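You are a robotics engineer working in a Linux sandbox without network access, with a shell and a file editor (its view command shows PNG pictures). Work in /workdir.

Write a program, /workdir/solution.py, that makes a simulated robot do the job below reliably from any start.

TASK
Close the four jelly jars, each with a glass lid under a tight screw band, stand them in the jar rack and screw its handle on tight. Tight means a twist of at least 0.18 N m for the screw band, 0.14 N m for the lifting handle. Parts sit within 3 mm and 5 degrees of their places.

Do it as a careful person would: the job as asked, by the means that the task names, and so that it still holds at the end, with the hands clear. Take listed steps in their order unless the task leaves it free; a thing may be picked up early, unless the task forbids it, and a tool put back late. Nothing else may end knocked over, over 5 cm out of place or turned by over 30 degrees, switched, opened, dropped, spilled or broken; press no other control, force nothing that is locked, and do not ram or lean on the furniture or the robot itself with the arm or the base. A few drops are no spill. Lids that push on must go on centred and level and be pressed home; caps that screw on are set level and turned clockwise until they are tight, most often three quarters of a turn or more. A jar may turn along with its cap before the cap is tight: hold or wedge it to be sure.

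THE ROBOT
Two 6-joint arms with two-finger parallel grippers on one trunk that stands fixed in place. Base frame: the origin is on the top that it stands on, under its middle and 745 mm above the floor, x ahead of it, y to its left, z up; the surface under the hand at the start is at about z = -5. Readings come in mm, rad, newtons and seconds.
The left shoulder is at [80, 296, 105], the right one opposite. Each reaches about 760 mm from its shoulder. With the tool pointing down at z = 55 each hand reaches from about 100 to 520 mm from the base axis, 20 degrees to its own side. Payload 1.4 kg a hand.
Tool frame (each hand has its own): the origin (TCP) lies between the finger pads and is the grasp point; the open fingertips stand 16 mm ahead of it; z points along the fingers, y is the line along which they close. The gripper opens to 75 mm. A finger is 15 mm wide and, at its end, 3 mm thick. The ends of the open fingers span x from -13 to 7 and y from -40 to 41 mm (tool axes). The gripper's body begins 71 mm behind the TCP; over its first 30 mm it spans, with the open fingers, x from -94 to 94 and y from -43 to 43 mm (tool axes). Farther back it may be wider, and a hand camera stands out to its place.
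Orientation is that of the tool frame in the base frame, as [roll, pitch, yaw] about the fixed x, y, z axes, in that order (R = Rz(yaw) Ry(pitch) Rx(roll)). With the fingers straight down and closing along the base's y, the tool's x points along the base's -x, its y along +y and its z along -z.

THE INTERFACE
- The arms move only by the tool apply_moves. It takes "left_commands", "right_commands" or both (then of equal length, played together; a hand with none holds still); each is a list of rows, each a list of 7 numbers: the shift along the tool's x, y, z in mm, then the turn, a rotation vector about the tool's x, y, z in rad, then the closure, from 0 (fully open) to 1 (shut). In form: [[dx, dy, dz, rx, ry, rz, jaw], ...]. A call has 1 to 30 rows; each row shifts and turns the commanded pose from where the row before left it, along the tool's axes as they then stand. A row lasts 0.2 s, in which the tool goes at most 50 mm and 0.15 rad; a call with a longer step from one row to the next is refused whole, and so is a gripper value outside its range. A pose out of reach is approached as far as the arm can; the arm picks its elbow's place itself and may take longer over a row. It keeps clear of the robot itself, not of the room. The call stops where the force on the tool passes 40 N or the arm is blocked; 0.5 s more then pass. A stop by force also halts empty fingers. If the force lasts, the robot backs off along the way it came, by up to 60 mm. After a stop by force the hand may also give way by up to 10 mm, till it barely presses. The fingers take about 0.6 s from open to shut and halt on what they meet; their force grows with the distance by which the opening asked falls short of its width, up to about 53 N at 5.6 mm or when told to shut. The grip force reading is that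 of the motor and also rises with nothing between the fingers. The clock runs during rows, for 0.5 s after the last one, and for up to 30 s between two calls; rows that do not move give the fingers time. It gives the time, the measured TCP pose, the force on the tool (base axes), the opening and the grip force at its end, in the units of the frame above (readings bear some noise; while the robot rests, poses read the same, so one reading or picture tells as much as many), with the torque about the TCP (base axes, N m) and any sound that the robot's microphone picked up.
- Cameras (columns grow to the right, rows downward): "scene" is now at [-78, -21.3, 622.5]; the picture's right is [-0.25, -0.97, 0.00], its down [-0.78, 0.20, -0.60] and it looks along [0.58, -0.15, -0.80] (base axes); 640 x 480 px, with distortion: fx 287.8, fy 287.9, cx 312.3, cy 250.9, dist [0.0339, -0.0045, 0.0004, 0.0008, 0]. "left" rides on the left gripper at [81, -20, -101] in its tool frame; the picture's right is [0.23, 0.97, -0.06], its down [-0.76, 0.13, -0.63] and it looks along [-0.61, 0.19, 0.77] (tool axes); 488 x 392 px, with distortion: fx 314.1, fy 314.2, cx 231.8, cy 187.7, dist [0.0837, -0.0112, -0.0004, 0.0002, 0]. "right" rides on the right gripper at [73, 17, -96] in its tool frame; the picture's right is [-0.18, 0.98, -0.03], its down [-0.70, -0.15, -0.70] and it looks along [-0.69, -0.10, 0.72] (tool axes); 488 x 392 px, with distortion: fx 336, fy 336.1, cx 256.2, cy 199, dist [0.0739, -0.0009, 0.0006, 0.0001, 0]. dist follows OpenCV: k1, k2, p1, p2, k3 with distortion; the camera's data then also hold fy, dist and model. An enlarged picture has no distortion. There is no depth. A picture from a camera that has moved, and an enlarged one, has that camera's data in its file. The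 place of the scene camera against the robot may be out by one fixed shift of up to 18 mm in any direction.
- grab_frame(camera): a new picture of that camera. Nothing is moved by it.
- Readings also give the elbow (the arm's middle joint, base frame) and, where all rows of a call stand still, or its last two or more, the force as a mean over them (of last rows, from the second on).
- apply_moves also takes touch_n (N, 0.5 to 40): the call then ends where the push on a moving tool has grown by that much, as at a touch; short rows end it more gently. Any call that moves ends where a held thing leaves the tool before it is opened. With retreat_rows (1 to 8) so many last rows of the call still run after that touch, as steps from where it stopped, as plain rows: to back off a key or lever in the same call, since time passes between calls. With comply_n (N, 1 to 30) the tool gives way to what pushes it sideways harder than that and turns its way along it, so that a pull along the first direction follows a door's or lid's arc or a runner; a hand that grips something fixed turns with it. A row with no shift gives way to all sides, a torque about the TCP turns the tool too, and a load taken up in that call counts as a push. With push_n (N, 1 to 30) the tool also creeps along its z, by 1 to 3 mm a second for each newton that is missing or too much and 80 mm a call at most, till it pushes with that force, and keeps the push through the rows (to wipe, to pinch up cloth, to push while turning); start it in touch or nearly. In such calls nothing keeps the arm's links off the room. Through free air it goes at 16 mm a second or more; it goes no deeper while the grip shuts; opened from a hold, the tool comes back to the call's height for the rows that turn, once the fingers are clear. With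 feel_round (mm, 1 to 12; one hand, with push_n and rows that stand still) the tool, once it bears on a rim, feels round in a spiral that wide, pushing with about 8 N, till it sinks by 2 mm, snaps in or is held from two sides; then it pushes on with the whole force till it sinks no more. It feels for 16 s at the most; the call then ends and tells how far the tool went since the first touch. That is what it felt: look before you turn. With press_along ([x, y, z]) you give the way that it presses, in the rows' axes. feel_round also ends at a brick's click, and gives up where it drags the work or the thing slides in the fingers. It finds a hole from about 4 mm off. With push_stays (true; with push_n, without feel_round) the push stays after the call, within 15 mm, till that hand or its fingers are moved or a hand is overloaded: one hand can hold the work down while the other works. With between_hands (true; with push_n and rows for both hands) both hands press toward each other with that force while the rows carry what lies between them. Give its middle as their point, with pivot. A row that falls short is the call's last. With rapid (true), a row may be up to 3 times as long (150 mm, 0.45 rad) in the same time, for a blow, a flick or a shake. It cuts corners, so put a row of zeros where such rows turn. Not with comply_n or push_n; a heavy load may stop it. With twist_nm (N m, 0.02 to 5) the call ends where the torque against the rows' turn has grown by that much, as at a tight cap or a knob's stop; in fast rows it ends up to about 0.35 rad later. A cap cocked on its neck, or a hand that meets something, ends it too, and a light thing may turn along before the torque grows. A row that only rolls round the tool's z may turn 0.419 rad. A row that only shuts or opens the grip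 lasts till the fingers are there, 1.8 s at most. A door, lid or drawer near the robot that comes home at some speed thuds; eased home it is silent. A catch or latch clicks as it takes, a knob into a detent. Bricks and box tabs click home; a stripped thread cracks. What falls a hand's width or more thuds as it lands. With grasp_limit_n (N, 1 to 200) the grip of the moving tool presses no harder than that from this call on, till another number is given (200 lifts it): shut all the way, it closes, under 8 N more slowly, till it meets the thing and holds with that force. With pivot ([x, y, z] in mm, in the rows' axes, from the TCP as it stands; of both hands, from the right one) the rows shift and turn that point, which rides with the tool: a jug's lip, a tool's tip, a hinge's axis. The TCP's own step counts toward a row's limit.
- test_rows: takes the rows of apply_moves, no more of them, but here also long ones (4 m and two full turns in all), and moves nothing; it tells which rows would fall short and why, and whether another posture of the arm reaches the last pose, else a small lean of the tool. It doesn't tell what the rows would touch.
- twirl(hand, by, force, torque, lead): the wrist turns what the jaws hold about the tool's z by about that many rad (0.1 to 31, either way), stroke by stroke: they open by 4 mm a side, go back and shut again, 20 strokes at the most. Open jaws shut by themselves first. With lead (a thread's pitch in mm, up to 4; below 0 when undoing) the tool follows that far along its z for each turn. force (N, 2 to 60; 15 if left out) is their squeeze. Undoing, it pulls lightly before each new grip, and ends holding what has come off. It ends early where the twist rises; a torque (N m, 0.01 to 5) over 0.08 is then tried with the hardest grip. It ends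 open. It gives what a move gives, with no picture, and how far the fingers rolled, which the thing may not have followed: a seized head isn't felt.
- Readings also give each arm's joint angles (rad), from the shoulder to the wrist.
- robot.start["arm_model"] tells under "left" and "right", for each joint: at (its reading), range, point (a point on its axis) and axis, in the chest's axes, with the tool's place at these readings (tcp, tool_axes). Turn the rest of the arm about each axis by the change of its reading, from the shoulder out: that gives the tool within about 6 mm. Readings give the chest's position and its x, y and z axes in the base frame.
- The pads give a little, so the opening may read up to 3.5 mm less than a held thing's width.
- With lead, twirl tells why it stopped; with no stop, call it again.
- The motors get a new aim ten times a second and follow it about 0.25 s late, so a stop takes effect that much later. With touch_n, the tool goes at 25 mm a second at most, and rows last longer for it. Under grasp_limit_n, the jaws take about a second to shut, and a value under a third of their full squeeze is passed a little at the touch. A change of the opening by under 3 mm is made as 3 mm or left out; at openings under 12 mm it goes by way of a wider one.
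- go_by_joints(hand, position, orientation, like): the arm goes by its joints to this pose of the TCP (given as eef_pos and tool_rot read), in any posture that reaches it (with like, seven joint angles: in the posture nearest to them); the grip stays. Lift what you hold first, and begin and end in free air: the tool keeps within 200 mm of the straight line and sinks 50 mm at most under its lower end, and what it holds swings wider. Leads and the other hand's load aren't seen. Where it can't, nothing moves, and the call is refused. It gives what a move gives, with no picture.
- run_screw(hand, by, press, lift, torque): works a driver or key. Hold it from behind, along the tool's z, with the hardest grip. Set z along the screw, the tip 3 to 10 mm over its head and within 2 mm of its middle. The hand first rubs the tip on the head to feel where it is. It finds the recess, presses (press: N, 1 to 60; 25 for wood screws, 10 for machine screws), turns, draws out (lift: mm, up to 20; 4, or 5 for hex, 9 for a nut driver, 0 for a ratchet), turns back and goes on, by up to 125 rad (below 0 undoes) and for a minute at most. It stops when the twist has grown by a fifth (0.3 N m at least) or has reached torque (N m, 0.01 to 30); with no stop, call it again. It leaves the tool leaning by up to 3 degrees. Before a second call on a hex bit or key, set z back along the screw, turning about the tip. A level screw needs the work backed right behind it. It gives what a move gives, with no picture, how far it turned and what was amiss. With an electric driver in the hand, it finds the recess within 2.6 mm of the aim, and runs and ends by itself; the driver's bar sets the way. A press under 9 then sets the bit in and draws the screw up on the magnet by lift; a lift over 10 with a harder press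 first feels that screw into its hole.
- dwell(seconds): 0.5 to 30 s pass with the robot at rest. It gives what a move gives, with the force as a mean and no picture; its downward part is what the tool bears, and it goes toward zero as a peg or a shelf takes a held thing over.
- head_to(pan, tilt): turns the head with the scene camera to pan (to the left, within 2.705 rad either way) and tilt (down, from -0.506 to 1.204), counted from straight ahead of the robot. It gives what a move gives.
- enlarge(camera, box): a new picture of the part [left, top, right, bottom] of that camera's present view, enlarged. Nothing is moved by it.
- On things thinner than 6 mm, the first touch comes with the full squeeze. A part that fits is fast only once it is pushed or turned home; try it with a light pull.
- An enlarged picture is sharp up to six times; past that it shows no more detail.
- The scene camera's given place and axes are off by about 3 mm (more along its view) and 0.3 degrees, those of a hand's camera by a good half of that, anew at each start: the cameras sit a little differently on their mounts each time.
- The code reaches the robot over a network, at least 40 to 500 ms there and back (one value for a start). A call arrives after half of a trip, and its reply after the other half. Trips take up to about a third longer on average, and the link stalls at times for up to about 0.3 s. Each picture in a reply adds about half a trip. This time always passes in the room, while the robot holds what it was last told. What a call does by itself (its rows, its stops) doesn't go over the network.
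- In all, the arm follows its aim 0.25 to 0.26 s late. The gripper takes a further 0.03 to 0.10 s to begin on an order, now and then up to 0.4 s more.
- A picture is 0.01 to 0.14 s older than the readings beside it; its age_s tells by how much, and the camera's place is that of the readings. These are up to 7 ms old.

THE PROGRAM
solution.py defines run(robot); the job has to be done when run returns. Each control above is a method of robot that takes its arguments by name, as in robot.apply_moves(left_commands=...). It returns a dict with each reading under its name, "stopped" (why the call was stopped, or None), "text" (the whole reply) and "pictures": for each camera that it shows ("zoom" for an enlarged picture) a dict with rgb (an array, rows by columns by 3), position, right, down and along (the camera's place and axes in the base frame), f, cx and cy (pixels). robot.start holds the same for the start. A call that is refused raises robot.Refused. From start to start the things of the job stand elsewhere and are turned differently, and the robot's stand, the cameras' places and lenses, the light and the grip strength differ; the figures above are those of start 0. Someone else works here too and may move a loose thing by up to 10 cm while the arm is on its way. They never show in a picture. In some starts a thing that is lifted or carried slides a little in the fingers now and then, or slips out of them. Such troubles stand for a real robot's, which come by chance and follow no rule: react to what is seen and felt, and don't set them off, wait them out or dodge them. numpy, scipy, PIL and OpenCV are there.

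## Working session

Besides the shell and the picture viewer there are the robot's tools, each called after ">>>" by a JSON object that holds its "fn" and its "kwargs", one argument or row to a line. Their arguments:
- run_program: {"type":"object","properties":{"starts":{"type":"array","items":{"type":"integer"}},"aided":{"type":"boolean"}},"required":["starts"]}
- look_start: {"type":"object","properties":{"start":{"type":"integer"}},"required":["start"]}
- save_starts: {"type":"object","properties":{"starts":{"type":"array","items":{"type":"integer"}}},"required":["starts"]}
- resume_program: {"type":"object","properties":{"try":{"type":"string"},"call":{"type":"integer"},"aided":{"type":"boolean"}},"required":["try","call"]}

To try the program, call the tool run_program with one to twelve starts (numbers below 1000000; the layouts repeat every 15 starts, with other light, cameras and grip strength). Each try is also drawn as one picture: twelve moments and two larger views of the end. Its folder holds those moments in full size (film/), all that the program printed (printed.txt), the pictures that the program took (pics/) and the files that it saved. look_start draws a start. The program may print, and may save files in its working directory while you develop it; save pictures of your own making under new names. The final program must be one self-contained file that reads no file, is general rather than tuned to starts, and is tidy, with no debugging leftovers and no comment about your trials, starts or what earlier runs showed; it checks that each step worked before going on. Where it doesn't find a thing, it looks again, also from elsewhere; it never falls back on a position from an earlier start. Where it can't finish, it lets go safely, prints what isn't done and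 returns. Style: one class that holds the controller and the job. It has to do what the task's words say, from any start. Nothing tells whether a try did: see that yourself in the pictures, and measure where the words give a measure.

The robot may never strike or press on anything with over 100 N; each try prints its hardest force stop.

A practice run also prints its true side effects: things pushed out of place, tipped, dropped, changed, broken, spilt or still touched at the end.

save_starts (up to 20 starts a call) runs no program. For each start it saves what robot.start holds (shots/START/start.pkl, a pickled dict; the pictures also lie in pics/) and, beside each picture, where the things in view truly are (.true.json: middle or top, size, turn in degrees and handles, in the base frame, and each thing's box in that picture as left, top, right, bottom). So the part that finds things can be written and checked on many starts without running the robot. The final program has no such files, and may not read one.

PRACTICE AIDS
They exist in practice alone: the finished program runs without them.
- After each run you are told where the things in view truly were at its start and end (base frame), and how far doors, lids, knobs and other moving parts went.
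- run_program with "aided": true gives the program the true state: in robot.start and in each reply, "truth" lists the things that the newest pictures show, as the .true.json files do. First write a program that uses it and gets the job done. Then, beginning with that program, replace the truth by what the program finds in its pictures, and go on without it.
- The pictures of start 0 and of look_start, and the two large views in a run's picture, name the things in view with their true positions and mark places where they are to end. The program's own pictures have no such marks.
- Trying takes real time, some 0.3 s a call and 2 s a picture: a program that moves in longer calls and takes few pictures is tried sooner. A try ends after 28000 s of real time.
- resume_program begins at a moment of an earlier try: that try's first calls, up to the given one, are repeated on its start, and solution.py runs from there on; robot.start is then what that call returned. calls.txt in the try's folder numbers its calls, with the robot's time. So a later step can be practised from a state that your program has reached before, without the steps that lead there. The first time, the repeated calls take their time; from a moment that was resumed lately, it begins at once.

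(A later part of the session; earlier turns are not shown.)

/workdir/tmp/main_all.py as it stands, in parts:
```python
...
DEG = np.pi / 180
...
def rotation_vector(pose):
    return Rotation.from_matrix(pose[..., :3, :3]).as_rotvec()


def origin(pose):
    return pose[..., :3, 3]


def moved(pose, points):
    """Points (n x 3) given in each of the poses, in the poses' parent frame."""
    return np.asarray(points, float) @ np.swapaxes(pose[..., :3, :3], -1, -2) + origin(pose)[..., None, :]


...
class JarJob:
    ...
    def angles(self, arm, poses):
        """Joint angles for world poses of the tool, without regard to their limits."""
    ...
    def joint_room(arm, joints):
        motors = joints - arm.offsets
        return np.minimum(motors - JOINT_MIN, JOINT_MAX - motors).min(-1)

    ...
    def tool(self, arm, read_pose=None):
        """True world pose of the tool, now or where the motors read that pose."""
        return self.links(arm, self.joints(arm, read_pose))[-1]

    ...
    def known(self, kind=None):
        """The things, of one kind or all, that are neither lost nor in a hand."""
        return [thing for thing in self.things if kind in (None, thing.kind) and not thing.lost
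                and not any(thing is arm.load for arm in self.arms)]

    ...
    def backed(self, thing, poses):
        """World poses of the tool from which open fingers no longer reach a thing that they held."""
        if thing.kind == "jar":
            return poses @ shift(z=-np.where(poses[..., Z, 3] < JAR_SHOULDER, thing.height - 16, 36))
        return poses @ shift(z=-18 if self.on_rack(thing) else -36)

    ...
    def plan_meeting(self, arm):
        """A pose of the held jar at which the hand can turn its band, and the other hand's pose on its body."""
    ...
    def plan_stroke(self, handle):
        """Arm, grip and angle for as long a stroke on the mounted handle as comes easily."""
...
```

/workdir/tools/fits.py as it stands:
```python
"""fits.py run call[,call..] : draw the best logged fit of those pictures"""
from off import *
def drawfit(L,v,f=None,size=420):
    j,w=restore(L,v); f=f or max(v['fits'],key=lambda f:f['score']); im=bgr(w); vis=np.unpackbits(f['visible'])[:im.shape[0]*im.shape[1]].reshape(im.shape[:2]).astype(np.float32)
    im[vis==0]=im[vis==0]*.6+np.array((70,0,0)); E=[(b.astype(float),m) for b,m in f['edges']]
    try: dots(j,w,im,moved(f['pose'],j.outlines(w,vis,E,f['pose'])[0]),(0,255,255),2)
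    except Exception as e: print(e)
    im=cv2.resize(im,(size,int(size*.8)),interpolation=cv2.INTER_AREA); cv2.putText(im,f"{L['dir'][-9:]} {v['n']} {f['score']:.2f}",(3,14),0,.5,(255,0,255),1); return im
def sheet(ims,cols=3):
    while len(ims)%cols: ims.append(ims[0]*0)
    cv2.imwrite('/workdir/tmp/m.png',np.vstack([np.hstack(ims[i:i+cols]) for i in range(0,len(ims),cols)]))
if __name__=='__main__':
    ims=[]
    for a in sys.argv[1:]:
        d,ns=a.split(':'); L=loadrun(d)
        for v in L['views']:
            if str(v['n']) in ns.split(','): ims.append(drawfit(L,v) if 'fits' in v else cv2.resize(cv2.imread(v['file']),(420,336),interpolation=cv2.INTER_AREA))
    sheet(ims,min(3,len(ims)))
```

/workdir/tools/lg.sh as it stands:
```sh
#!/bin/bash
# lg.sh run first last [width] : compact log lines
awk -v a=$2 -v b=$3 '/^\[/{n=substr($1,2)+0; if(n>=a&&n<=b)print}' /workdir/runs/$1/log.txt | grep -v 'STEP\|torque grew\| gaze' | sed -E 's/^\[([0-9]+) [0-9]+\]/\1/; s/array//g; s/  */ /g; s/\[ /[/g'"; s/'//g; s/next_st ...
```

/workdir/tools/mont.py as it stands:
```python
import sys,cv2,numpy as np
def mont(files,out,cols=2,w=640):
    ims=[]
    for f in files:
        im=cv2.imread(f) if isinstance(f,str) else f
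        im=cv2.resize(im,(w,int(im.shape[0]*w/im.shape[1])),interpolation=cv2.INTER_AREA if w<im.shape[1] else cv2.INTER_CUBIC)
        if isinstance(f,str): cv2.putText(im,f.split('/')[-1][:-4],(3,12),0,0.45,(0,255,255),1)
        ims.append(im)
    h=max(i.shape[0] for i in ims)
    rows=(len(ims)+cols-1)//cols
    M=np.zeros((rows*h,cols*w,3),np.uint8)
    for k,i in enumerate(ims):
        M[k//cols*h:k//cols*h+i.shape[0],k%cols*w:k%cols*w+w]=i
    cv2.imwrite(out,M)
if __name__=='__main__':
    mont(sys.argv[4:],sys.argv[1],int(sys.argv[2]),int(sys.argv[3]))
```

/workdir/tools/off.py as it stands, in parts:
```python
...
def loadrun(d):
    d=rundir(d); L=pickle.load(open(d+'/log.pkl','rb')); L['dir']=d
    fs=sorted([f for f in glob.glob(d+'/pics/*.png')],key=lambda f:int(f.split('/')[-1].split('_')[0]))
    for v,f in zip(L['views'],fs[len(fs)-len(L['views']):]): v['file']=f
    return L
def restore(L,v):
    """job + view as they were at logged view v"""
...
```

View /workdir/tmp/m.png

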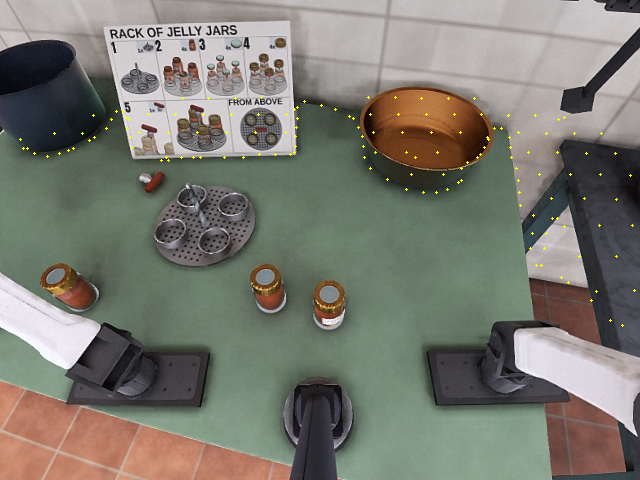

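```bash
cd /workdir/tools && ./lg.sh 033_start70 208 232 170; ./lg.sh 033_start78 448 480 170; python - <<'EOF'
from off import *
for r,a,b in(('033_start70',222,229),('033_start78',460,479)):
    L=loadrun(r); j,_=restore(L,L['views'][-1])
    for m in L['moves']:
        if a<=m['n']<=b: arm=j.arms[m['h']=='right']; print(m['n'],m['where'][-22:],m['qc']-arm.offsets,m['q']-arm.offsets)
    print(arm.offsets)
EOF
```

```text
210 grasp left F[-0.8 0.1 0.6] T[-0.01, 0.03, 0.01] w50.8
214 fit locate [377. 496.5 45. ] d [-0.5 -1.8 -0.6] [-0.5 0.2 0. ] 0.89 lid[377, 497, 78]y-24t0 jar[377, 496, 36]y-18t0 band[337, 479, 135]y86t4
216 fit aim [337.4 479.1 148.5] d [0.3 0.1 0.4] [-0. -0.1 0. ] 0.73 lid[377, 497, 78]y-24t0 jar[377, 496, 36]y-18t0 band[337, 479, 135]y86t4
216 fit aim [337.8 478.8 148. ] d [0.8 0.1 1. ] [-0.2 -4.4 -0. ] 0.99 lid[377, 497, 78]y-24t0 jar[377, 496, 36]y-18t0 band[337, 479, 135]y86t4
225 fit press [377.7 497.3 46.1] d [0.6 0.8 0.8] [0.2 -0.6 -0. ] 0.39 lid[377, 497, 78]y-24t0 jar[377, 496, 36]y-18t0 band[375, 496, 102]y86t1
225 hover band load-jar tool xy: noted [-1. 0.5] seen [-0.4 1.4] 0.39
226 press {} [376. 496.5 96.4] -> [376. 496.1 78.1] F[-4. -0.3 2.7] T[-0.07, -0.07, 0.03] w50.6 None
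227 fit seat [376.3 496.1 98.8] d [1.6 -0.2 -0.5] [-0.1 -0.3 -0. ] 0.85 lid[374, 495, 79]y-25t1 jar[374, 496, 36]y-18t1 band[375, 496, 85]y88t1
227 fit seat [375.8 496.3 98.1] d [1.1 -0. 0.2] [-0.3 -1.6 -0.1] 0.93 lid[374, 495, 79]y-25t1 jar[374, 496, 36]y-18t1 band[375, 496, 85]y88t1
228 !! [left hand out of reach, approached as far as the arm can: row 13 (row 13: joint 4 at its end (1 is at the shoulder); short by 0.0 mm and 0.0 rad)]
228 stroke 229 102 False [378.4 496.5 96.9] F[4.4 4.4 10.4] T[-0.2, -0.11, 0.09] w50.4 Tax 0.09
228 SETBACK a straight move is out of the left arms reach [close_jar, put_band, tighten_band, lift, straight]
231 fit set_down [234.4 102.4 113.5] d [0.3 -0.1 -0.2] [0.2 -0.3 0. ] 0.79 lid[232, 103, 94]y-63t1 jar[234, 104, 52]y-57t1 band[233, 104, 99]y-41t1
449 fit press [319. -313. 45.1] d [-3.4 3.3 -0.3] [0. 0. -0.] 0.20 jar[310, -317, 35]y-160t0 lid[311, -316, 78]y-9t0 band[310, -314, 102]y171t0
449 hover band load-jar tool xy: noted [-1.8 -2. ] seen [3.3 1.7] 0.20
450 press {} [318.8 -316.4 96.8] -> [318.5 -318.7 78.4] F[-1.3 3.3 9.5] T[0.04, 0.03, -0.02] w50.6 None
451 fit seat [319. -319.9 98.3] d [2.3 0.2 -0.4] [-0. -0.2 -0. ] 0.79 jar[309, -317, 36]y-162t1 lid[311, -318, 78]y-9t1 band[310, -318, 84]y171t1
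451 fit seat [318.8 -319.1 97.2] d [1.4 0.1 0.7] [0. -1.8 0. ] 0.91 jar[309, -317, 36]y-162t1 lid[311, -318, 78]y-9t1 band[310, -318, 84]y171t1
452 stroke 234 233 False [321.7 -315.6 95.7] F[1.3 -0.4 7.9] T[-0.12, -0.12, 0.09] w50.6 Tax 0.09
456 fit tighten_band [374.2 -261.3 182.1] d [1.1 0.3 0.2] [-0.2 0.1 -0. ] 0.51 jar[371, -238, 127]y56t26 lid[369, -258, 165]y-153t26 band[368, -258, 168]y172t26
456 fit tighten_band [374.2 -260.6 182.3] d [0.4 0. 0.2] [0.1 -3.6 -0.1] 0.73 jar[371, -238, 127]y56t26 lid[369, -258, 165]y-153t26 band[368, -258, 168]y172t26
462 !! [right hand out of reach, approached as far as the arm can: row 16 (row 16: joint 4 at its end (1 is at the shoulder); short by 2.0 mm and 0.07 rad)]
463 !! [right hand out of reach, approached as far as the arm can: row 2 (row 2: joint 4 at its end (1 is at the shoulder); short by 2.0 mm and 0.07 rad)]
464 !! [right hand out of reach, approached as far as the arm can: row 2 (row 2: joint 4 at its end (1 is at the shoulder); short by 2.0 mm and 0.07 rad)]
464 stroke 234 62 False [377.3 -259.4 178.6] F[-3.4 0.9 -3.6] T[-0.1, -0.24, -0.05] w50.6 Tax 0.07
466 !! [right hand out of reach, approached as far as the arm can: row 10 (row 10: joint 6 at its end (1 is at the shoulder); short by 1.0 mm and 0.14 rad)]
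468 !! [right hand out of reach, approached as far as the arm can: row 24 (row 24: joint 4 at its end (1 is at the shoulder); short by 2.0 mm and 0.07 rad)]
469 !! [right hand out of reach, approached as far as the arm can: row 3 (row 3: joint 4 at its end (1 is at the shoulder); short by 2.0 mm and 0.07 rad)]
470 stroke 224 94 False [377. -259.6 168.3] F[-4. 0.1 -2.6] T[-0.09, -0.06, 0.01] w50.9 Tax 0.04
472 !! [right hand out of reach, approached as far as the arm can: row 13 (row 13: joint 6 at its end (1 is at the shoulder); short by 1.0 mm and 0.14 rad)]
475 stroke 224 166 True [375.8 -260. 162.6] F[-1.2 0.1 -1.9] T[0.08, 0.02, -0.15] w50.6 Tax -0.15
476 stroke 12 1 True [374.4 -260.4 161. ] F[-1.4 0.8 -2.7] T[0.0, -0.03, 0.03] w50.6 Tax 0.04
478 !! [right hand out of reach, approached as far as the arm can: row 5 (row 5: joint 4 at its end (1 is at the shoulder); short by 3.0 mm and 0.07 rad)]
480 stroke 219 1 True [374.9 -262.5 156.4] F[-2.7 1.2 -2.9] T[0.08, 0.05, -0.1] w50.6 Tax -0.12
222 d/seat/settle/straight [-0.69  0.32  1.51  1.3   1.53  1.87] [-0.7   0.33  1.5   1.31  1.53  1.86]
223 d/seat/settle/straight [-0.69  0.32  1.51  1.3   1.53  1.87] [-0.69  0.32  1.51  1.31  1.53  1.87]
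224 d/seat/settle/straight [-0.69  0.32  1.51  1.3   1.53  1.87] [-0.69  0.32  1.51  1.3   1.53  1.87]
226 _band/seat/press/press [-0.69  0.32  1.51  1.3   1.53  1.87] [-0.7   0.32  1.59  1.22  1.53  1.87]
228 put_band/stroke/stroke [-0.37  0.32  1.6   1.23  1.73 -1.8 ] [-0.56  0.71  1.    1.54  1.59  0.22]
229 lear_hands/set_fingers [-0.   -0.55  1.52  0.54  1.56 -0.03] [-0.02 -0.54  1.52  0.53  1.53 -0.02]
[ 0.   -0.    0.    0.01  0.01  0.03]
460 n_band/settle/straight [ 0.82  0.82  1.24 -0.06  0.51 -0.52] [ 0.82  0.82  1.24 -0.06  0.51 -0.53]
461 /turn_band/set_fingers [ 0.82  0.82  1.24 -0.06  0.51 -0.52] [ 0.82  0.82  1.23 -0.06  0.52 -0.5 ]
462 /tighten/stroke/stroke [-0.06  0.44  1.16  1.66  1.14 -0.27] [ 0.08  0.25  1.32  1.53  1.26 -1.03]
463 /tighten/stroke/stroke [-0.31  0.07  1.8   1.32  0.95  1.49] [ 0.07  0.26  1.31  1.53  1.25 -0.98]
464 /tighten/stroke/stroke [-0.31  0.    1.86  1.28  0.95  1.71] [ 0.07  0.26  1.31  1.53  1.24 -0.93]
465 /turn_band/set_fingers [ 0.82  0.82  1.24 -0.06  0.51 -0.52] [ 0.82  0.82  1.23 -0.05  0.52 -0.52]
466 urn_band/stroke/stroke [ 0.14 -0.    1.61  1.35  1.31 -1.72] [ 0.12 -0.14  1.8   1.25  1.3  -2.05]
467 /turn_band/set_fingers [ 0.82  0.82  1.24 -0.06  0.51 -0.52] [ 0.82  0.82  1.23 -0.05  0.52 -0.52]
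468 /tighten/stroke/stroke [-0.09  0.45  1.18  1.65  1.11 -0.15] [ 0.05  0.31  1.3   1.54  1.24 -0.75]
469 /tighten/stroke/stroke [-0.31  0.02  1.84  1.3   0.95  1.64] [ 0.03  0.32  1.29  1.54  1.22 -0.65]
470 /tighten/stroke/stroke [-0.31  0.    1.86  1.28  0.95  1.72] [ 0.02  0.33  1.3   1.54  1.22 -0.6 ]
471 /turn_band/set_fingers [ 0.82  0.82  1.24 -0.06  0.51 -0.52] [ 0.82  0.82  1.23 -0.05  0.52 -0.52]
472 urn_band/stroke/stroke [ 0.14 -0.    1.61  1.35  1.31 -1.73] [ 0.14 -0.16  1.85  1.2   1.32 -2.04]
473 /turn_band/set_fingers [ 0.82  0.82  1.24 -0.06  0.51 -0.52] [ 0.82  0.82  1.24 -0.06  0.52 -0.52]
474 /tighten/stroke/stroke [-0.09  0.45  1.18  1.65  1.11 -0.15] [-0.01  0.36  1.3   1.54  1.19 -0.41]
475 /tighten/stroke/stroke [-0.31  0.02  1.84  1.3   0.95  1.64] [-0.2   0.34  1.46  1.48  1.04  0.38]
476 /tighten/stroke/stroke [-0.22  0.3   1.53  1.45  1.02  0.57] [-0.2   0.34  1.47  1.48  1.03  0.39]
477 /turn_band/set_fingers [ 0.82  0.82  1.24 -0.06  0.51 -0.52] [ 0.82  0.82  1.24 -0.04  0.55 -0.51]
478 urn_band/stroke/stroke [ 0.16 -0.02  1.69  1.28  1.32 -1.62] [-0.09  0.39  1.34  1.51  1.14 -0.11]
479 /turn_band/set_fingers [ 0.82  0.82  1.24 -0.06  0.51 -0.52] [ 0.82  0.82  1.23 -0.04  0.55 -0.52]
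[-0.    0.    0.01 -0.01  0.    0.  ]
```

```bash
cd /workdir/tools && ./lg.sh 033_start71 118 205 175 | grep -v 'hover\|fit press'; echo; ./lg.sh 033_start76 118 132 175| grep -v 'hover\|fit press'; python fits.py 033_start71:133,167,137 033_start76:126
```

```text
118 fit locate [138.3 -31.5 44.4] d [1. -0.2 -0.9] [0. -1. -0.] 0.92 jar[149, -41, 38]y3t0 lid[147, -42, 81]y48t0
121 plan close_jar/put_band (right, band, ([189., -532., 0.]), ([139., -31., 79.]), tilt, 0, cost, 1.0) 0.1s
123 fit locate [192.1 -536.1 10.4] d [2.6 -4.4 -0.3] [-0.5 -0.1 0. ] 0.97 band[201, -544, 8]y-166t0
127 grasp right F[0.3 0.4 1. ] T[-0.09, 0.02, 0.01] w50.4
131 fit locate [138. -30.2 45. ] d [0.1 1.6 -0.2] [0. 0.1 0. ] 0.89 jar[149, -41, 38]y3t0 lid[147, -42, 81]y48t0
133 fit aim [119.1 28.7 148.8] d [-0.1 0.6 0. ] [0. 0. -0.] 0.32 band[128, 19, 138]y90t0
133 SETBACK a band has slipped in the right hand [close_jar, put_band, seat, aim, check_load]
138 fit set_down [319.7 -408.4 37.3] d [-0. 0.7 0.3] [0.1 -0.2 0. ] 1.00 band[329, -417, 28]y-136t0
140 press {} [320.3 -409.4 8.2] -> [320.2 -409.3 -1.7] F[2.2 -1.1 7. ] T[-0.03, 0.02, -0.04] w50.0 None
155 plan close_jar/put_band (right, band, ([137., -643., -0.]), ([139., -29., 79.]), tilt, 0, cost, 1.0) 0.1s
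157 fit locate [138.3 -648.8 12.3] d [1.2 -5.4 1.9] [-0.5 -0.1 0. ] 0.96 band[148, -657, 8]y161t0
161 grasp right F[0.4 -4.1 3.8] T[0.05, 0.07, -0.02] w50.4
165 fit locate [138.3 -30.5 45.3] d [0.2 -0.4 0. ] [-0.1 0.1 0. ] 0.88 jar[149, -41, 38]y3t0 lid[147, -42, 81]y48t0
167 fit aim [118.5 30. 148.8] d [-0.6 0.4 -0.1] [0. 0. 0.] 0.31 band[127, 20, 139]y71t1
167 SETBACK a band has slipped in the right hand [close_jar, put_band, seat, aim, check_load]
172 fit set_down [167.8 -527.5 36.6] d [1.8 0.9 1.9] [-0.1 0.1 -0. ] 0.74 band[178, -538, 24]y157t1
172 fit set_down [168. -529.4 34.3] d [-0.1 0.6 4.2] [-0.2 -1.8 -0. ] 1.00 band[178, -538, 24]y157t1
174 press {} [167.5 -531.3 9. ] -> [167.3 -530.9 -0.8] F[1.3 -1.7 8.3] T[-0.1, 0.14, 0.02] w50.0 None
189 plan close_jar/put_band (right, band, ([35., -640., 1.]), ([139., -30., 79.]), tilt, 0, cost, 1.0) 0.1s
191 fit locate [37.1 -639.1 12.5] d [2.2 0.8 1.2] [-0.5 0.1 0. ] 0.96 band[48, -647, 8]y-65t0
196 grasp right F[0.6 1.9 -0.5] T[0.02, 0.04, -0.03] w50.0
200 fit locate [139.3 -32.3 44.6] d [1. -1.9 -0.8] [0.1 -0.1 -0. ] 0.88 jar[149, -41, 38]y3t0 lid[147, -42, 81]y48t0
202 fit aim [136.3 -90.8 132.1] d [-1. 0.5 -1.2] [0.2 -0.3 -0. ] 1.00 band[145, -100, 122]y-139t0

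120 press {} [143.9 -32.4 97.3] -> [143.4 -33.9 78.9] F[0.4 -0.1 5.1] T[0.12, 0.02, 0.04] w50.8 None
121 fit seat [144.4 -33.8 100.2] d [0.3 0.3 -0.2] [0.1 -0.1 0. ] 0.87 lid[147, -40, 79]y-102t0 jar[148, -39, 37]y58t0 band[147, -41, 88]y-10t1
121 fit seat [144.5 -33.8 100.5] d [0.4 0.3 -0.5] [0.5 -0.8 0. ] 0.90 lid[147, -40, 79]y-102t0 jar[148, -39, 37]y58t0 band[147, -41, 88]y-10t1
122 stroke 234 233 False [137.9 -34.2 95.3] F[0.2 1.5 4.5] T[0.06, -0.07, 0.02] w50.8 Tax 0.02
126 fit tighten_band [132.6 -73. 137.2] d [-0.1 0.4 0.6] [0.2 -0.3 0. ] 0.39 lid[137, -75, 123]y86t27 jar[132, -55, 85]y-116t27 band[136, -76, 126]y-12t27
126 SETBACK a jar has slipped in the right hand [close_jar, put_band, tighten_band, check_load]
130 fit set_down [171.2 -43.1 119.7] d [0.2 0.5 0.3] [0.2 -0.4 -0. ] 0.65 lid[174, -49, 103]y46t2 jar[173, -46, 61]y-154t2 band[173, -48, 107]y-55t2
130 fit set_down [171.9 -44.3 120.6] d [1.6 0.8 -0.6] [0.4 -1.2 -0. ] 0.78 lid[174, -49, 103]y46t2 jar[173, -46, 61]y-154t2 band[173, -48, 107]y-55t2
132 press {} [170.5 -38.9 12.4] -> [171.1 -40.7 -1.6] F[0.3 3.2 8.6] T[-0.02, 0.2, -0.01] w50.8 None
```

View /workdir/tmp/m.png

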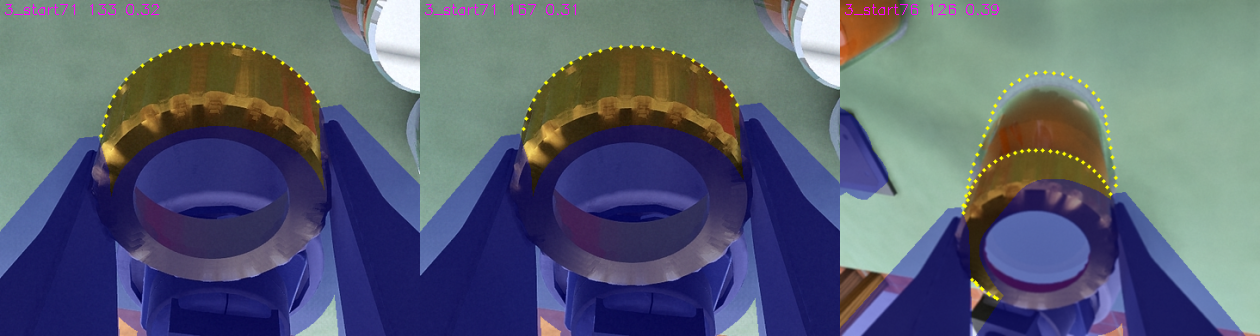

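```bash
cd /workdir/tools && ./lg.sh 033_start71 892 906 165; ./lg.sh 033_start73 1142 1156 165; ./lg.sh 033_start73 1175 1195 165 | grep -v ' fit -';  ./lg.sh 033_start80 226 231 165; ./lg.sh 033_start73 500 656 175 | grep 'press {}\|plan\|hover'
```

```text
896 grasp right F[0.9 -0.7 0. ] T[0.11, 0.08, -0.04] w59.0
897 stroke 90 25 True [264.3 -222. 160.1] F[-0.1 -0.8 0.3] T[-0.02, 0.12, -0.15] w59.0 Tax -0.15
898 stroke 12 1 True [264.3 -222. 160.1] F[0. 0.4 1.1] T[0.01, 0.09, -0.1] w59.0 Tax -0.10
904 fit locate [268.6 -222.5 140.6] d [-1.3 2. 1. ] [0.3 -0.5 0.6] 0.81 rack[277, -230, 63]y-101t0 handle[277, -230, 139]y115t0
905 SETBACK a pose is out of the right arms reach [screw_handle, take_hold, travel]
1146 grasp right F[0.3 -2.2 0.7] T[0.42, 0.06, -0.02] w59.2
1147 stroke 90 22 True [240. -303.1 161.8] F[-0.4 1.4 2. ] T[-0.1, -0.01, -0.14] w59.2 Tax -0.14
1148 stroke 12 2 True [240.6 -302.5 161.6] F[0.3 -1.6 -0.1] T[0.08, 0.04, -0.02] w59.2 Tax -0.02
1154 fit locate [242.6 -305.9 140.7] d [-0.3 -3.8 0.1] [-0.1 0.6 0.1] 0.90 rack[257, -298, 60]y-108t0 handle[257, -298, 136]y-88t0
1155 SETBACK a pose is out of the right arms reach [screw_handle, take_hold, travel]
1177 grasp right F[0.7 0.4 0.7] T[-0.28, 0.01, 0.01] w59.2
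1178 stroke 70 3 True [240.7 -302.9 160.3] F[1.5 -0.7 1.5] T[-0.06, 0.02, -0.08] w59.2 Tax -0.08
1179 stroke 12 1 True [240.7 -303.4 160.3] F[-0.2 0.3 -0.1] T[0.03, 0.0, -0.1] w59.2 Tax -0.10
1193 fit locate [242.7 -305.9 140.5] d [-0.2 -3.3 0.3] [-0.2 0.5 0.5] 0.88 rack[257, -298, 60]y-108t0 handle[257, -298, 136]y-92t0
1194 Traceback (most recent call last):
226 fit seat [110.5 -45.8 100.1] d [-0.3 0.1 0.4] [0.2 -0.2 -0. ] 0.97 lid[115, -52, 82]y52t0 jar[114, -51, 40]y103t0 band[114, -52, 91]y-179t0
227 stroke 237 237 False [110.8 -45.9 95.9] F[2.1 1.6 3.9] T[-0.08, -0.02, 0.02] w50.8 Tax 0.02
231 fit tighten_band [133.2 -23.4 177.5] d [-1. 0.2 0.9] [-0.4 -0.4 0. ] 0.64 lid[135, -25, 165]y-111t14 jar[132, -16, 124]y-59t14 band[136, -26, 169]y172t14
231 SETBACK there is no free way for the left arm [close_jar, put_band, tighten_band, travel]
507 hover lid load-jar tool xy: noted [-0.7 -0.5] seen [-1.1 1.5] 0.69
508 press {} [294.1 -501.9 87.7] -> [294.1 -502.1 78.2] F[-0.5 -0.7 10.1] T[-0.06, 0.18, -0.01] w41.4 None
523 hover lid load-jar tool xy: noted [2. -0.7] seen [1.3 1.3] 0.70
524 press {} [292.2 -500.1 89.2] -> [293.4 -501.4 78.3] F[2. 0.3 7.1] T[0.01, 0.16, 0.02] w41.4 None
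535 hover lid load-jar tool xy: noted [-1.2 2.5] seen [-1.5 4.3] 0.69
536 press {} [296.7 -500.1 87.9] -> [296.5 -500.6 80.1] F[0.5 -0.1 9.1] T[0.05, -0.09, -0.02] w41.4 None
548 hover lid load-jar tool xy: noted [0.1 3.1] seen [-0.3 5.5] 0.67
549 press {} [296.4 -498.6 88. ] -> [296.8 -499. 80.5] F[-0.4 -0.3 6.3] T[0.05, -0.04, 0.02] w41.4 None
560 hover lid load-jar tool xy: noted [2.4 2.8] seen [1.8 4.8] 0.66
561 press {} [294.5 -497.2 87.8] -> [295.4 -498.4 80. ] F[-0.9 1.3 10.2] T[0.09, -0.05, -0.03] w41.4 None
571 hover lid load-jar tool xy: noted [3.7 2. ] seen [3. 3.2] 0.63
572 press {} [292.6 -496.8 88.1] -> [292.3 -496.9 80.2] F[-0.5 -1.1 11.1] T[0.14, -0.05, 0.04] w41.4 None
581 hover lid load-jar tool xy: noted [3.8 -0.8] seen [3.2 1.5] 0.62
582 press {} [291.1 -498.6 87.5] -> [290.6 -498.3 80.4] F[0.5 -0.2 6.3] T[0.1, 0.15, -0.02] w41.4 None
596 hover lid load-jar tool xy: noted [3. -2.9] seen [2.8 -0. ] 0.62
597 press {} [290. -500.5 87.3] -> [290.2 -501.2 80. ] F[1.8 -0.3 10.1] T[0.18, 0.18, -0.01] w41.4 None
609 hover lid load-jar tool xy: noted [1. -3.9] seen [0.6 -1.9] 0.66
610 press {} [290.8 -502.9 87.6] -> [291.4 -503.8 78.2] F[-0.7 0.1 5.8] T[0.14, 0.0, 0.02] w41.4 None
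620 hover lid load-jar tool xy: noted [-0.9 -3.8] seen [-1.4 -0.7] 0.69
621 press {} [292.3 -504.3 88.2] -> [292.9 -504.3 78.1] F[0.9 -2. 7. ] T[0.14, 0.0, 0.01] w41.4 None
636 hover lid load-jar tool xy: noted [-2.6 -1.8] seen [-3.6 0. ] 0.64
637 press {} [295.1 -504.3 87.9] -> [294.2 -504.1 78.1] F[-0.9 0.4 5. ] T[0.08, 0.03, 0.05] w41.4 None
652 hover lid load-jar tool xy: noted [-1.7 0.1] seen [-2.3 2.1] 0.70
653 press {} [295.6 -502.6 87.1] -> [294.1 -503.1 78.1] F[0. 1.1 7.2] T[0.0, 0.2, -0.04] w41.4 None
```

```bash
cd /workdir/tools && ./lg.sh 033_start73 405 690 175 | grep 'press {}\|fit seat\|plan' | sed -E 's/ T\[.*//' | awk '{k=$1$2} k!=p{print} {p=k}' | head -24; cat seats3.py; python seats3.py lid '033*' | cut -c1-150
```

```text
413 press {} [292.8 -499.9 87.7] -> [293.3 -501.1 78.1] F[-1.4 -0.2 7.1]
414 fit seat [289.5 -497.9 97.9] d [0.1 0. -0.2] [-0. -0. 0.] 0.98 jar[304, -496, 36]y159t0 lid[305, -495, 82]y94t0
429 press {} [293.7 -500.1 87.9] -> [293.9 -501. 78.3] F[-0.7 0.4 6.1]
430 fit seat [290.2 -497.9 98. ] d [0.1 0. -0.1] [-0. -0. 0.] 0.99 jar[304, -496, 36]y159t0 lid[305, -495, 82]y94t1
444 press {} [295.7 -500.5 87.8] -> [296.2 -501. 80.4] F[-2.7 2. 4.9]
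445 fit seat [292.4 -497.9 100.3] d [0.1 0. -0.2] [-0.1 -0. 0. ] 0.98 jar[304, -496, 36]y159t0 lid[307, -494, 84]y94t0
457 press {} [294. -498.8 88.2] -> [293.7 -498.7 80.2] F[-0.7 1.1 8. ]
458 fit seat [289.7 -495.6 99.8] d [0.1 0.1 -0.1] [-0.1 -0. 0. ] 0.99 jar[304, -496, 36]y159t0 lid[305, -491, 84]y94t1
469 press {} [292.5 -498.7 88.1] -> [293. -498.7 80.3] F[-0.2 0.4 6.6]
470 fit seat [289. -495.6 100.2] d [0.1 0. -0.2] [-0.1 -0. 0. ] 0.98 jar[304, -496, 36]y159t0 lid[304, -492, 84]y94t1
484 press {} [291.4 -500.9 87.4] -> [291.3 -502. 77.7] F[0.5 -0.8 6.4]
485 fit seat [287.9 -499.1 97.4] d [0.1 0. -0.1] [-0.1 -0. 0. ] 0.98 jar[304, -496, 36]y159t0 lid[303, -495, 81]y94t1
495 press {} [292.1 -501.7 87.7] -> [292.4 -502.5 78.3] F[0.2 -0.4 7.8]
496 fit seat [288.8 -499.4 98.5] d [0.1 0.1 -0.2] [-0. -0. 0.] 0.98 jar[304, -496, 36]y158t0 lid[304, -495, 82]y94t1
508 press {} [294.1 -501.9 87.7] -> [294.1 -502.1 78.2] F[-0.5 -0.7 10.1]
509 fit seat [290.4 -499.2 98.1] d [0.1 0.1 -0.1] [-0. -0. 0.] 0.97 jar[304, -496, 36]y158t0 lid[305, -495, 82]y94t1
524 press {} [292.2 -500.1 89.2] -> [293.4 -501.4 78.3] F[2. 0.3 7.1]
525 fit seat [289.6 -498.3 98.3] d [0.1 0. -0.1] [-0.1 -0. 0. ] 0.98 jar[304, -496, 36]y159t0 lid[305, -494, 82]y94t0
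536 press {} [296.7 -500.1 87.9] -> [296.5 -500.6 80.1] F[0.5 -0.1 9.1]
537 fit seat [292.2 -497.5 99.9] d [0.1 0. -0.1] [-0.1 -0. 0. ] 0.98 jar[304, -496, 36]y158t0 lid[308, -493, 84]y94t1
549 press {} [296.4 -498.6 88. ] -> [296.8 -499. 80.5] F[-0.4 -0.3 6.3]
550 fit seat [292.6 -495.9 100.2] d [0.1 0. -0.2] [-0.1 -0. 0. ] 0.97 jar[304, -496, 36]y158t0 lid[308, -492, 84]y94t0
561 press {} [294.5 -497.2 87.8] -> [295.4 -498.4 80. ] F[-0.9 1.3 10.2]
562 fit seat [291.5 -495.5 99.7] d [0.1 0. -0.1] [-0.1 -0. 0. ] 0.98 jar[304, -496, 36]y158t0 lid[307, -491, 84]y94t1
"""seats3.py kind runs... : truth at each press, one line per seat() call"""
import sys,re,glob,numpy as np
num=lambda s:np.array([float(x) for x in re.findall(r'-?\d+\.?\d*',s)])
kind=sys.argv[1]
for d in sum((sorted(glob.glob('/workdir/runs/'+a)) for a in sys.argv[2:]),[]):
    L=open(d+'/log.txt').read().split('\n'); row=[]; jz=None
    for i,l in enumerate(L+['STEP']):
        if 'STEP' in l and row: print(d[-2:],*row[:9]); row=[]
        m=re.search(r' jar\[(.*?)\]y',l)
        if m and 'fit locate' in l: J=num(m[1])
        if ' hover '+kind in l:
            k=next(k for k in range(i+1,len(L)) if ' press' in L[k]); P=[num(x) for x in re.findall(r'\[(.*?)\]',L[k])[1:4]]
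            n=int(L[k].split()[0][1:]); f=[x for x in L[k+1:k+5] if x.startswith(f'[{n+1} ') and 'fit' in x][-1]
            t=re.search(kind+r'\[(.*?)\]',f); m=re.search(r' jar\[(.*?)\]y',f)
            if m: J=num(m[1])
            if not row: row.append(f'{n}:')
            q=num(t[1])-J if t else [9,9,9]
            row.append(f"{P[1][2]:.1f}({q[0]:.0f},{q[1]:.0f},{q[2]:.0f})")
70 108: 75.0(0,0,43)
70 193: 74.6(1,-1,43)
70 307: 75.1(1,0,43)
70 427: 74.0(-1,1,43)
71 113: 74.5(-2,-1,43)
71 259: 73.7(-1,0,43)
71 359: 74.3(-1,0,43)
71 456: 74.5(-1,0,43)
72 133: 74.7(-1,0,43)
72 213: 75.3(-2,-1,43)
72 312: 74.3(1,1,43)
72 410: 73.8(1,-2,43)
73 121: 75.8(-1,1,42)
73 228: 75.5(0,0,42)
73 324: 76.0(1,1,44)
73 413: 78.1(1,1,46) 78.3(1,1,46) 80.4(3,2,48) 80.2(1,5,48) 80.3(0,4,48) 77.7(-1,1,45) 78.3(0,1,46) 78.2(1,1,46)
73 701: 73.6(-1,0,42)
74 98: 74.7(-1,-1,43)
74 215: 73.2(0,-1,43)
74 318: 74.2(1,-1,43)
74 406: 74.7(-1,-1,43)
75 93: 75.2(-1,1,43)
75 195: 73.6(0,-1,43)
75 292: 73.6(-1,0,43)
75 394: 74.6(2,0,43)
76 88: 74.2(-1,-1,42)
76 273: 73.6(-1,-2,43)
76 354: 73.6(-1,0,44)
76 433: 74.2(-1,-1,42)
77 110: 75.4(-1,0,43)
77 196: 73.0(0,-1,43)
77 284: 74.3(0,-1,43)
77 387: 75.3(-2,0,43)
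78 153: 73.8(-2,1,43)
78 328: 72.8(-2,0,43)
78 418: 74.6(1,1,43)
78 510: 77.1(1,-1,43)
80 113: 75.1(1,-1,43)
80 197: 75.4(1,-1,43)
80 318: 77.5(1,-1,44)
80 443: 75.5(-2,-1,43)
```

```bash
cd /workdir/tools && ./lg.sh 033_start73 385 412 175 | sed -E 's/ T\[.*\] w/ w/' | head -20; python - <<'EOF'
from off import *
for d in sorted(glob.glob('/workdir/runs/033*')):
    L=loadrun(d.split('/')[-1]); out=[]; last=0
    for v in L['views']:
        if v['where'].endswith('put_lid/seat/see_load') and v['n']>last+40:
            j,w=restore(L,v); a=w.arm; tips=moved(inv(a.load_pose),[(-2,0,16),(8,0,16)]); P=j.tool(a)@a.load_pose
            out.append(f"{v['n']}: tip {tips[:,2].min():.1f} x {tips[:,0].mean():.0f} tilt {np.arcsin(inv(a.load_pose)[2,0])/DEG:.0f} z {P[2,3]:.1f} |")
        if v['where'].endswith('put_lid/seat/see_load'): last=v['n']
    print(d[-2:],*out)
EOF
```

```text
386 press {} [174.3 -593.5 7.4] -> [174.6 -594.1 -0.5] F[1.5 -1.7 5.7] w50.4 None
390 plan close_jar/put_lid (right, lid, ([147., -825., 1.]), ([292., -502., 76.]), tilt, 20, cost, 1.2) 0.0s
392 fit locate [148.3 -827.3 4.7] d [1.6 -2. -3.7] [0.7 0. 0. ] 0.92 lid[162, -815, 2]y64t0
398 grasp right F[-0.4 3. 0.6] w41.6
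401 fit locate [293.8 -501.5 39.8] d [-0.4 -1.8 0.8] [-0.4 0.4 0. ] 0.76 jar[304, -496, 36]y159t0
403 fit aim [331.5 -440.2 125.8] d [-3.5 -0.1 -0.4] [0.1 0. -0. ] 0.65 lid[345, -436, 108]y94t1
403 fit aim [329. -436.8 129.6] d [-0.8 0.6 -5.4] [0.2 -2.2 -0.1] 1.00 lid[345, -436, 108]y94t1
412 fit press [292.9 -502.4 40.5] d [-1.5 1.2 -0.1] [0.1 0.3 0. ] 0.67 jar[304, -496, 36]y159t0 lid[304, -494, 91]y94t1
412 hover lid load-jar tool xy: noted [1.4 -0.2] seen [1. 1.6] 0.67
70 109: tip 7.0 x 1 tilt -5 z 75.0 | 194: tip 5.2 x -0 tilt -25 z 74.6 | 308: tip 5.4 x -2 tilt -20 z 75.1 | 428: tip 10.0 x 3 tilt 10 z 74.0 |
71 114: tip 8.0 x -4 tilt 0 z 74.5 | 260: tip 8.2 x -3 tilt -5 z 73.7 | 360: tip 6.5 x 0 tilt 0 z 74.3 | 457: tip 4.9 x -1 tilt -25 z 74.5 |
72 134: tip 7.6 x -2 tilt -5 z 74.7 | 214: tip 8.4 x -3 tilt 5 z 75.3 | 313: tip 7.4 x -1 tilt -5 z 74.3 | 411: tip 7.7 x -3 tilt -0 z 73.8 |
73 122: tip 7.3 x -2 tilt 0 z 75.8 | 229: tip 7.7 x -2 tilt -5 z 75.5 | 325: tip 4.7 x -1 tilt 0 z 76.0 | 414: tip 2.2 x -1 tilt -18 z 78.1 | 702: tip 9.7 x -1 tilt 9 z 73.6 |
74 99: tip 5.6 x -0 tilt -5 z 74.7 | 216: tip 8.1 x -1 tilt 0 z 73.2 | 319: tip 8.4 x -4 tilt -10 z 74.2 | 407: tip 5.7 x -1 tilt -10 z 74.7 |
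75 94: tip 7.5 x -4 tilt -5 z 75.2 | 196: tip 8.6 x -3 tilt -0 z 73.6 | 293: tip 7.4 x -3 tilt 0 z 73.6 | 395: tip 8.0 x -3 tilt 0 z 74.6 |
76 89: tip 8.4 x -3 tilt -5 z 74.2 | 274: tip 7.2 x -2 tilt -5 z 73.6 | 355: tip 11.4 x 2 tilt 6 z 73.6 | 434: tip 6.3 x -2 tilt -25 z 74.2 |
77 111: tip 8.2 x 3 tilt 0 z 75.4 | 197: tip 5.3 x -0 tilt -20 z 73.0 | 285: tip 5.3 x -1 tilt -25 z 74.3 | 388: tip 6.9 x -2 tilt -25 z 75.3 |
78 154: tip 6.6 x -3 tilt -5 z 73.8 | 329: tip 7.1 x -0 tilt -5 z 72.8 | 419: tip 8.1 x 1 tilt -0 z 74.6 | 511: tip 6.6 x -3 tilt -15 z 77.1 |
80 114: tip 8.5 x -4 tilt -5 z 75.1 | 198: tip 7.5 x -4 tilt -5 z 75.4 | 319: tip 4.5 x -1 tilt -15 z 77.5 | 444: tip 6.8 x -1 tilt -5 z 75.5 |
```

```bash
cd /workdir/tools && python - <<'EOF'
from off import *
for r,n0,n1 in(('033_start71',902,905),('033_start73',1152,1155)):
    L=loadrun(r); j,_=restore(L,[v for v in L['views'] if v['n']<=n0][-1]); h=j.known('handle')[0]; arm,g,sw=j.plan_stroke(h); p0=h.pose
    j2,_=restore(L,[v for v in L['views'] if v['n']<=n1][-1]); p1=j2.known('handle')[0].pose
    print(arm.name,sw/DEG,np.arccos(-g[2,2])/DEG,origin(p0),origin(p1),rotation_vector(p0)/DEG,rotation_vector(inv(p0)@p1)/DEG,p0[:3,2],p1[:3,2])
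    for p in(p0,p1): P=np.stack([p@g,j.backed(h,p@g)]); print(j.joint_room(arm,j.angles(arm,P)).round(3).tolist(),j.angles(arm,P)[1])
L=loadrun('033_start80'); j,w=restore(L,[v for v in L['views'] if v['n']<=231][-1]); print(w.arm.name)
for m in L['moves']:
    if 228<=m['n']<=232: print(m['n'],m['h'],m['where'][-20:],m['q'])
a=w.arm; m,h=j.plan_meeting(a); print(m,h)
EOF
```

```text
right 200.0 4.999999999999992 [ 266.95 -221.07  118.59] [ 268.85 -222.52  119.55] [   0.97    0.22 -155.17] [ 0.34 -0.5   0.59] [-0.01 -0.01  1.  ] [-0.01  0.    1.  ]
[0.086, 0.016] [ 0.56 -0.17  1.77  1.56  1.65 -1.44]
[0.078, 0.007] [ 0.56 -0.16  1.76  1.56  1.65 -1.46]
right 160.0 0.0 [ 243.25 -301.99  119.52] [ 242.91 -305.81  119.67] [ 0.15 -0.83  2.04] [-0.12  0.55  0.14] [-0.01 -0.    1.  ] [-0. -0.  1.]
[0.084, 0.016] [ 0.25 -0.29  1.85  1.57  1.57 -1.35]
[0.076, 0.008] [ 0.23 -0.28  1.85  1.58  1.57 -1.38]
right
228 right n_band/lift/straight [ 1.14 -0.14  1.99  1.28  1.55  1.91]
229 right /tighten_band/travel [ 1.24 -0.2   1.74  1.39  1.47 -0.48]
230 right /tighten_band/travel [ 1.31 -0.16  1.76  1.34  1.42 -1.87]
232 left ar_hands/set_fingers [ 0.   -0.56  1.53  0.54  1.56 -0.  ]
[[  0.53  -0.82  -0.22 152.15]
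 [  0.75   0.57  -0.32 -71.93]
 [  0.39   0.     0.92  76.18]
 [  0.     0.     0.     1.  ]] [[  0.18   0.83  -0.52 147.25]
 [  0.26  -0.55  -0.79 -78.95]
 [ -0.95   0.01  -0.31  96.45]
 [  0.     0.     0.     1.  ]]
```

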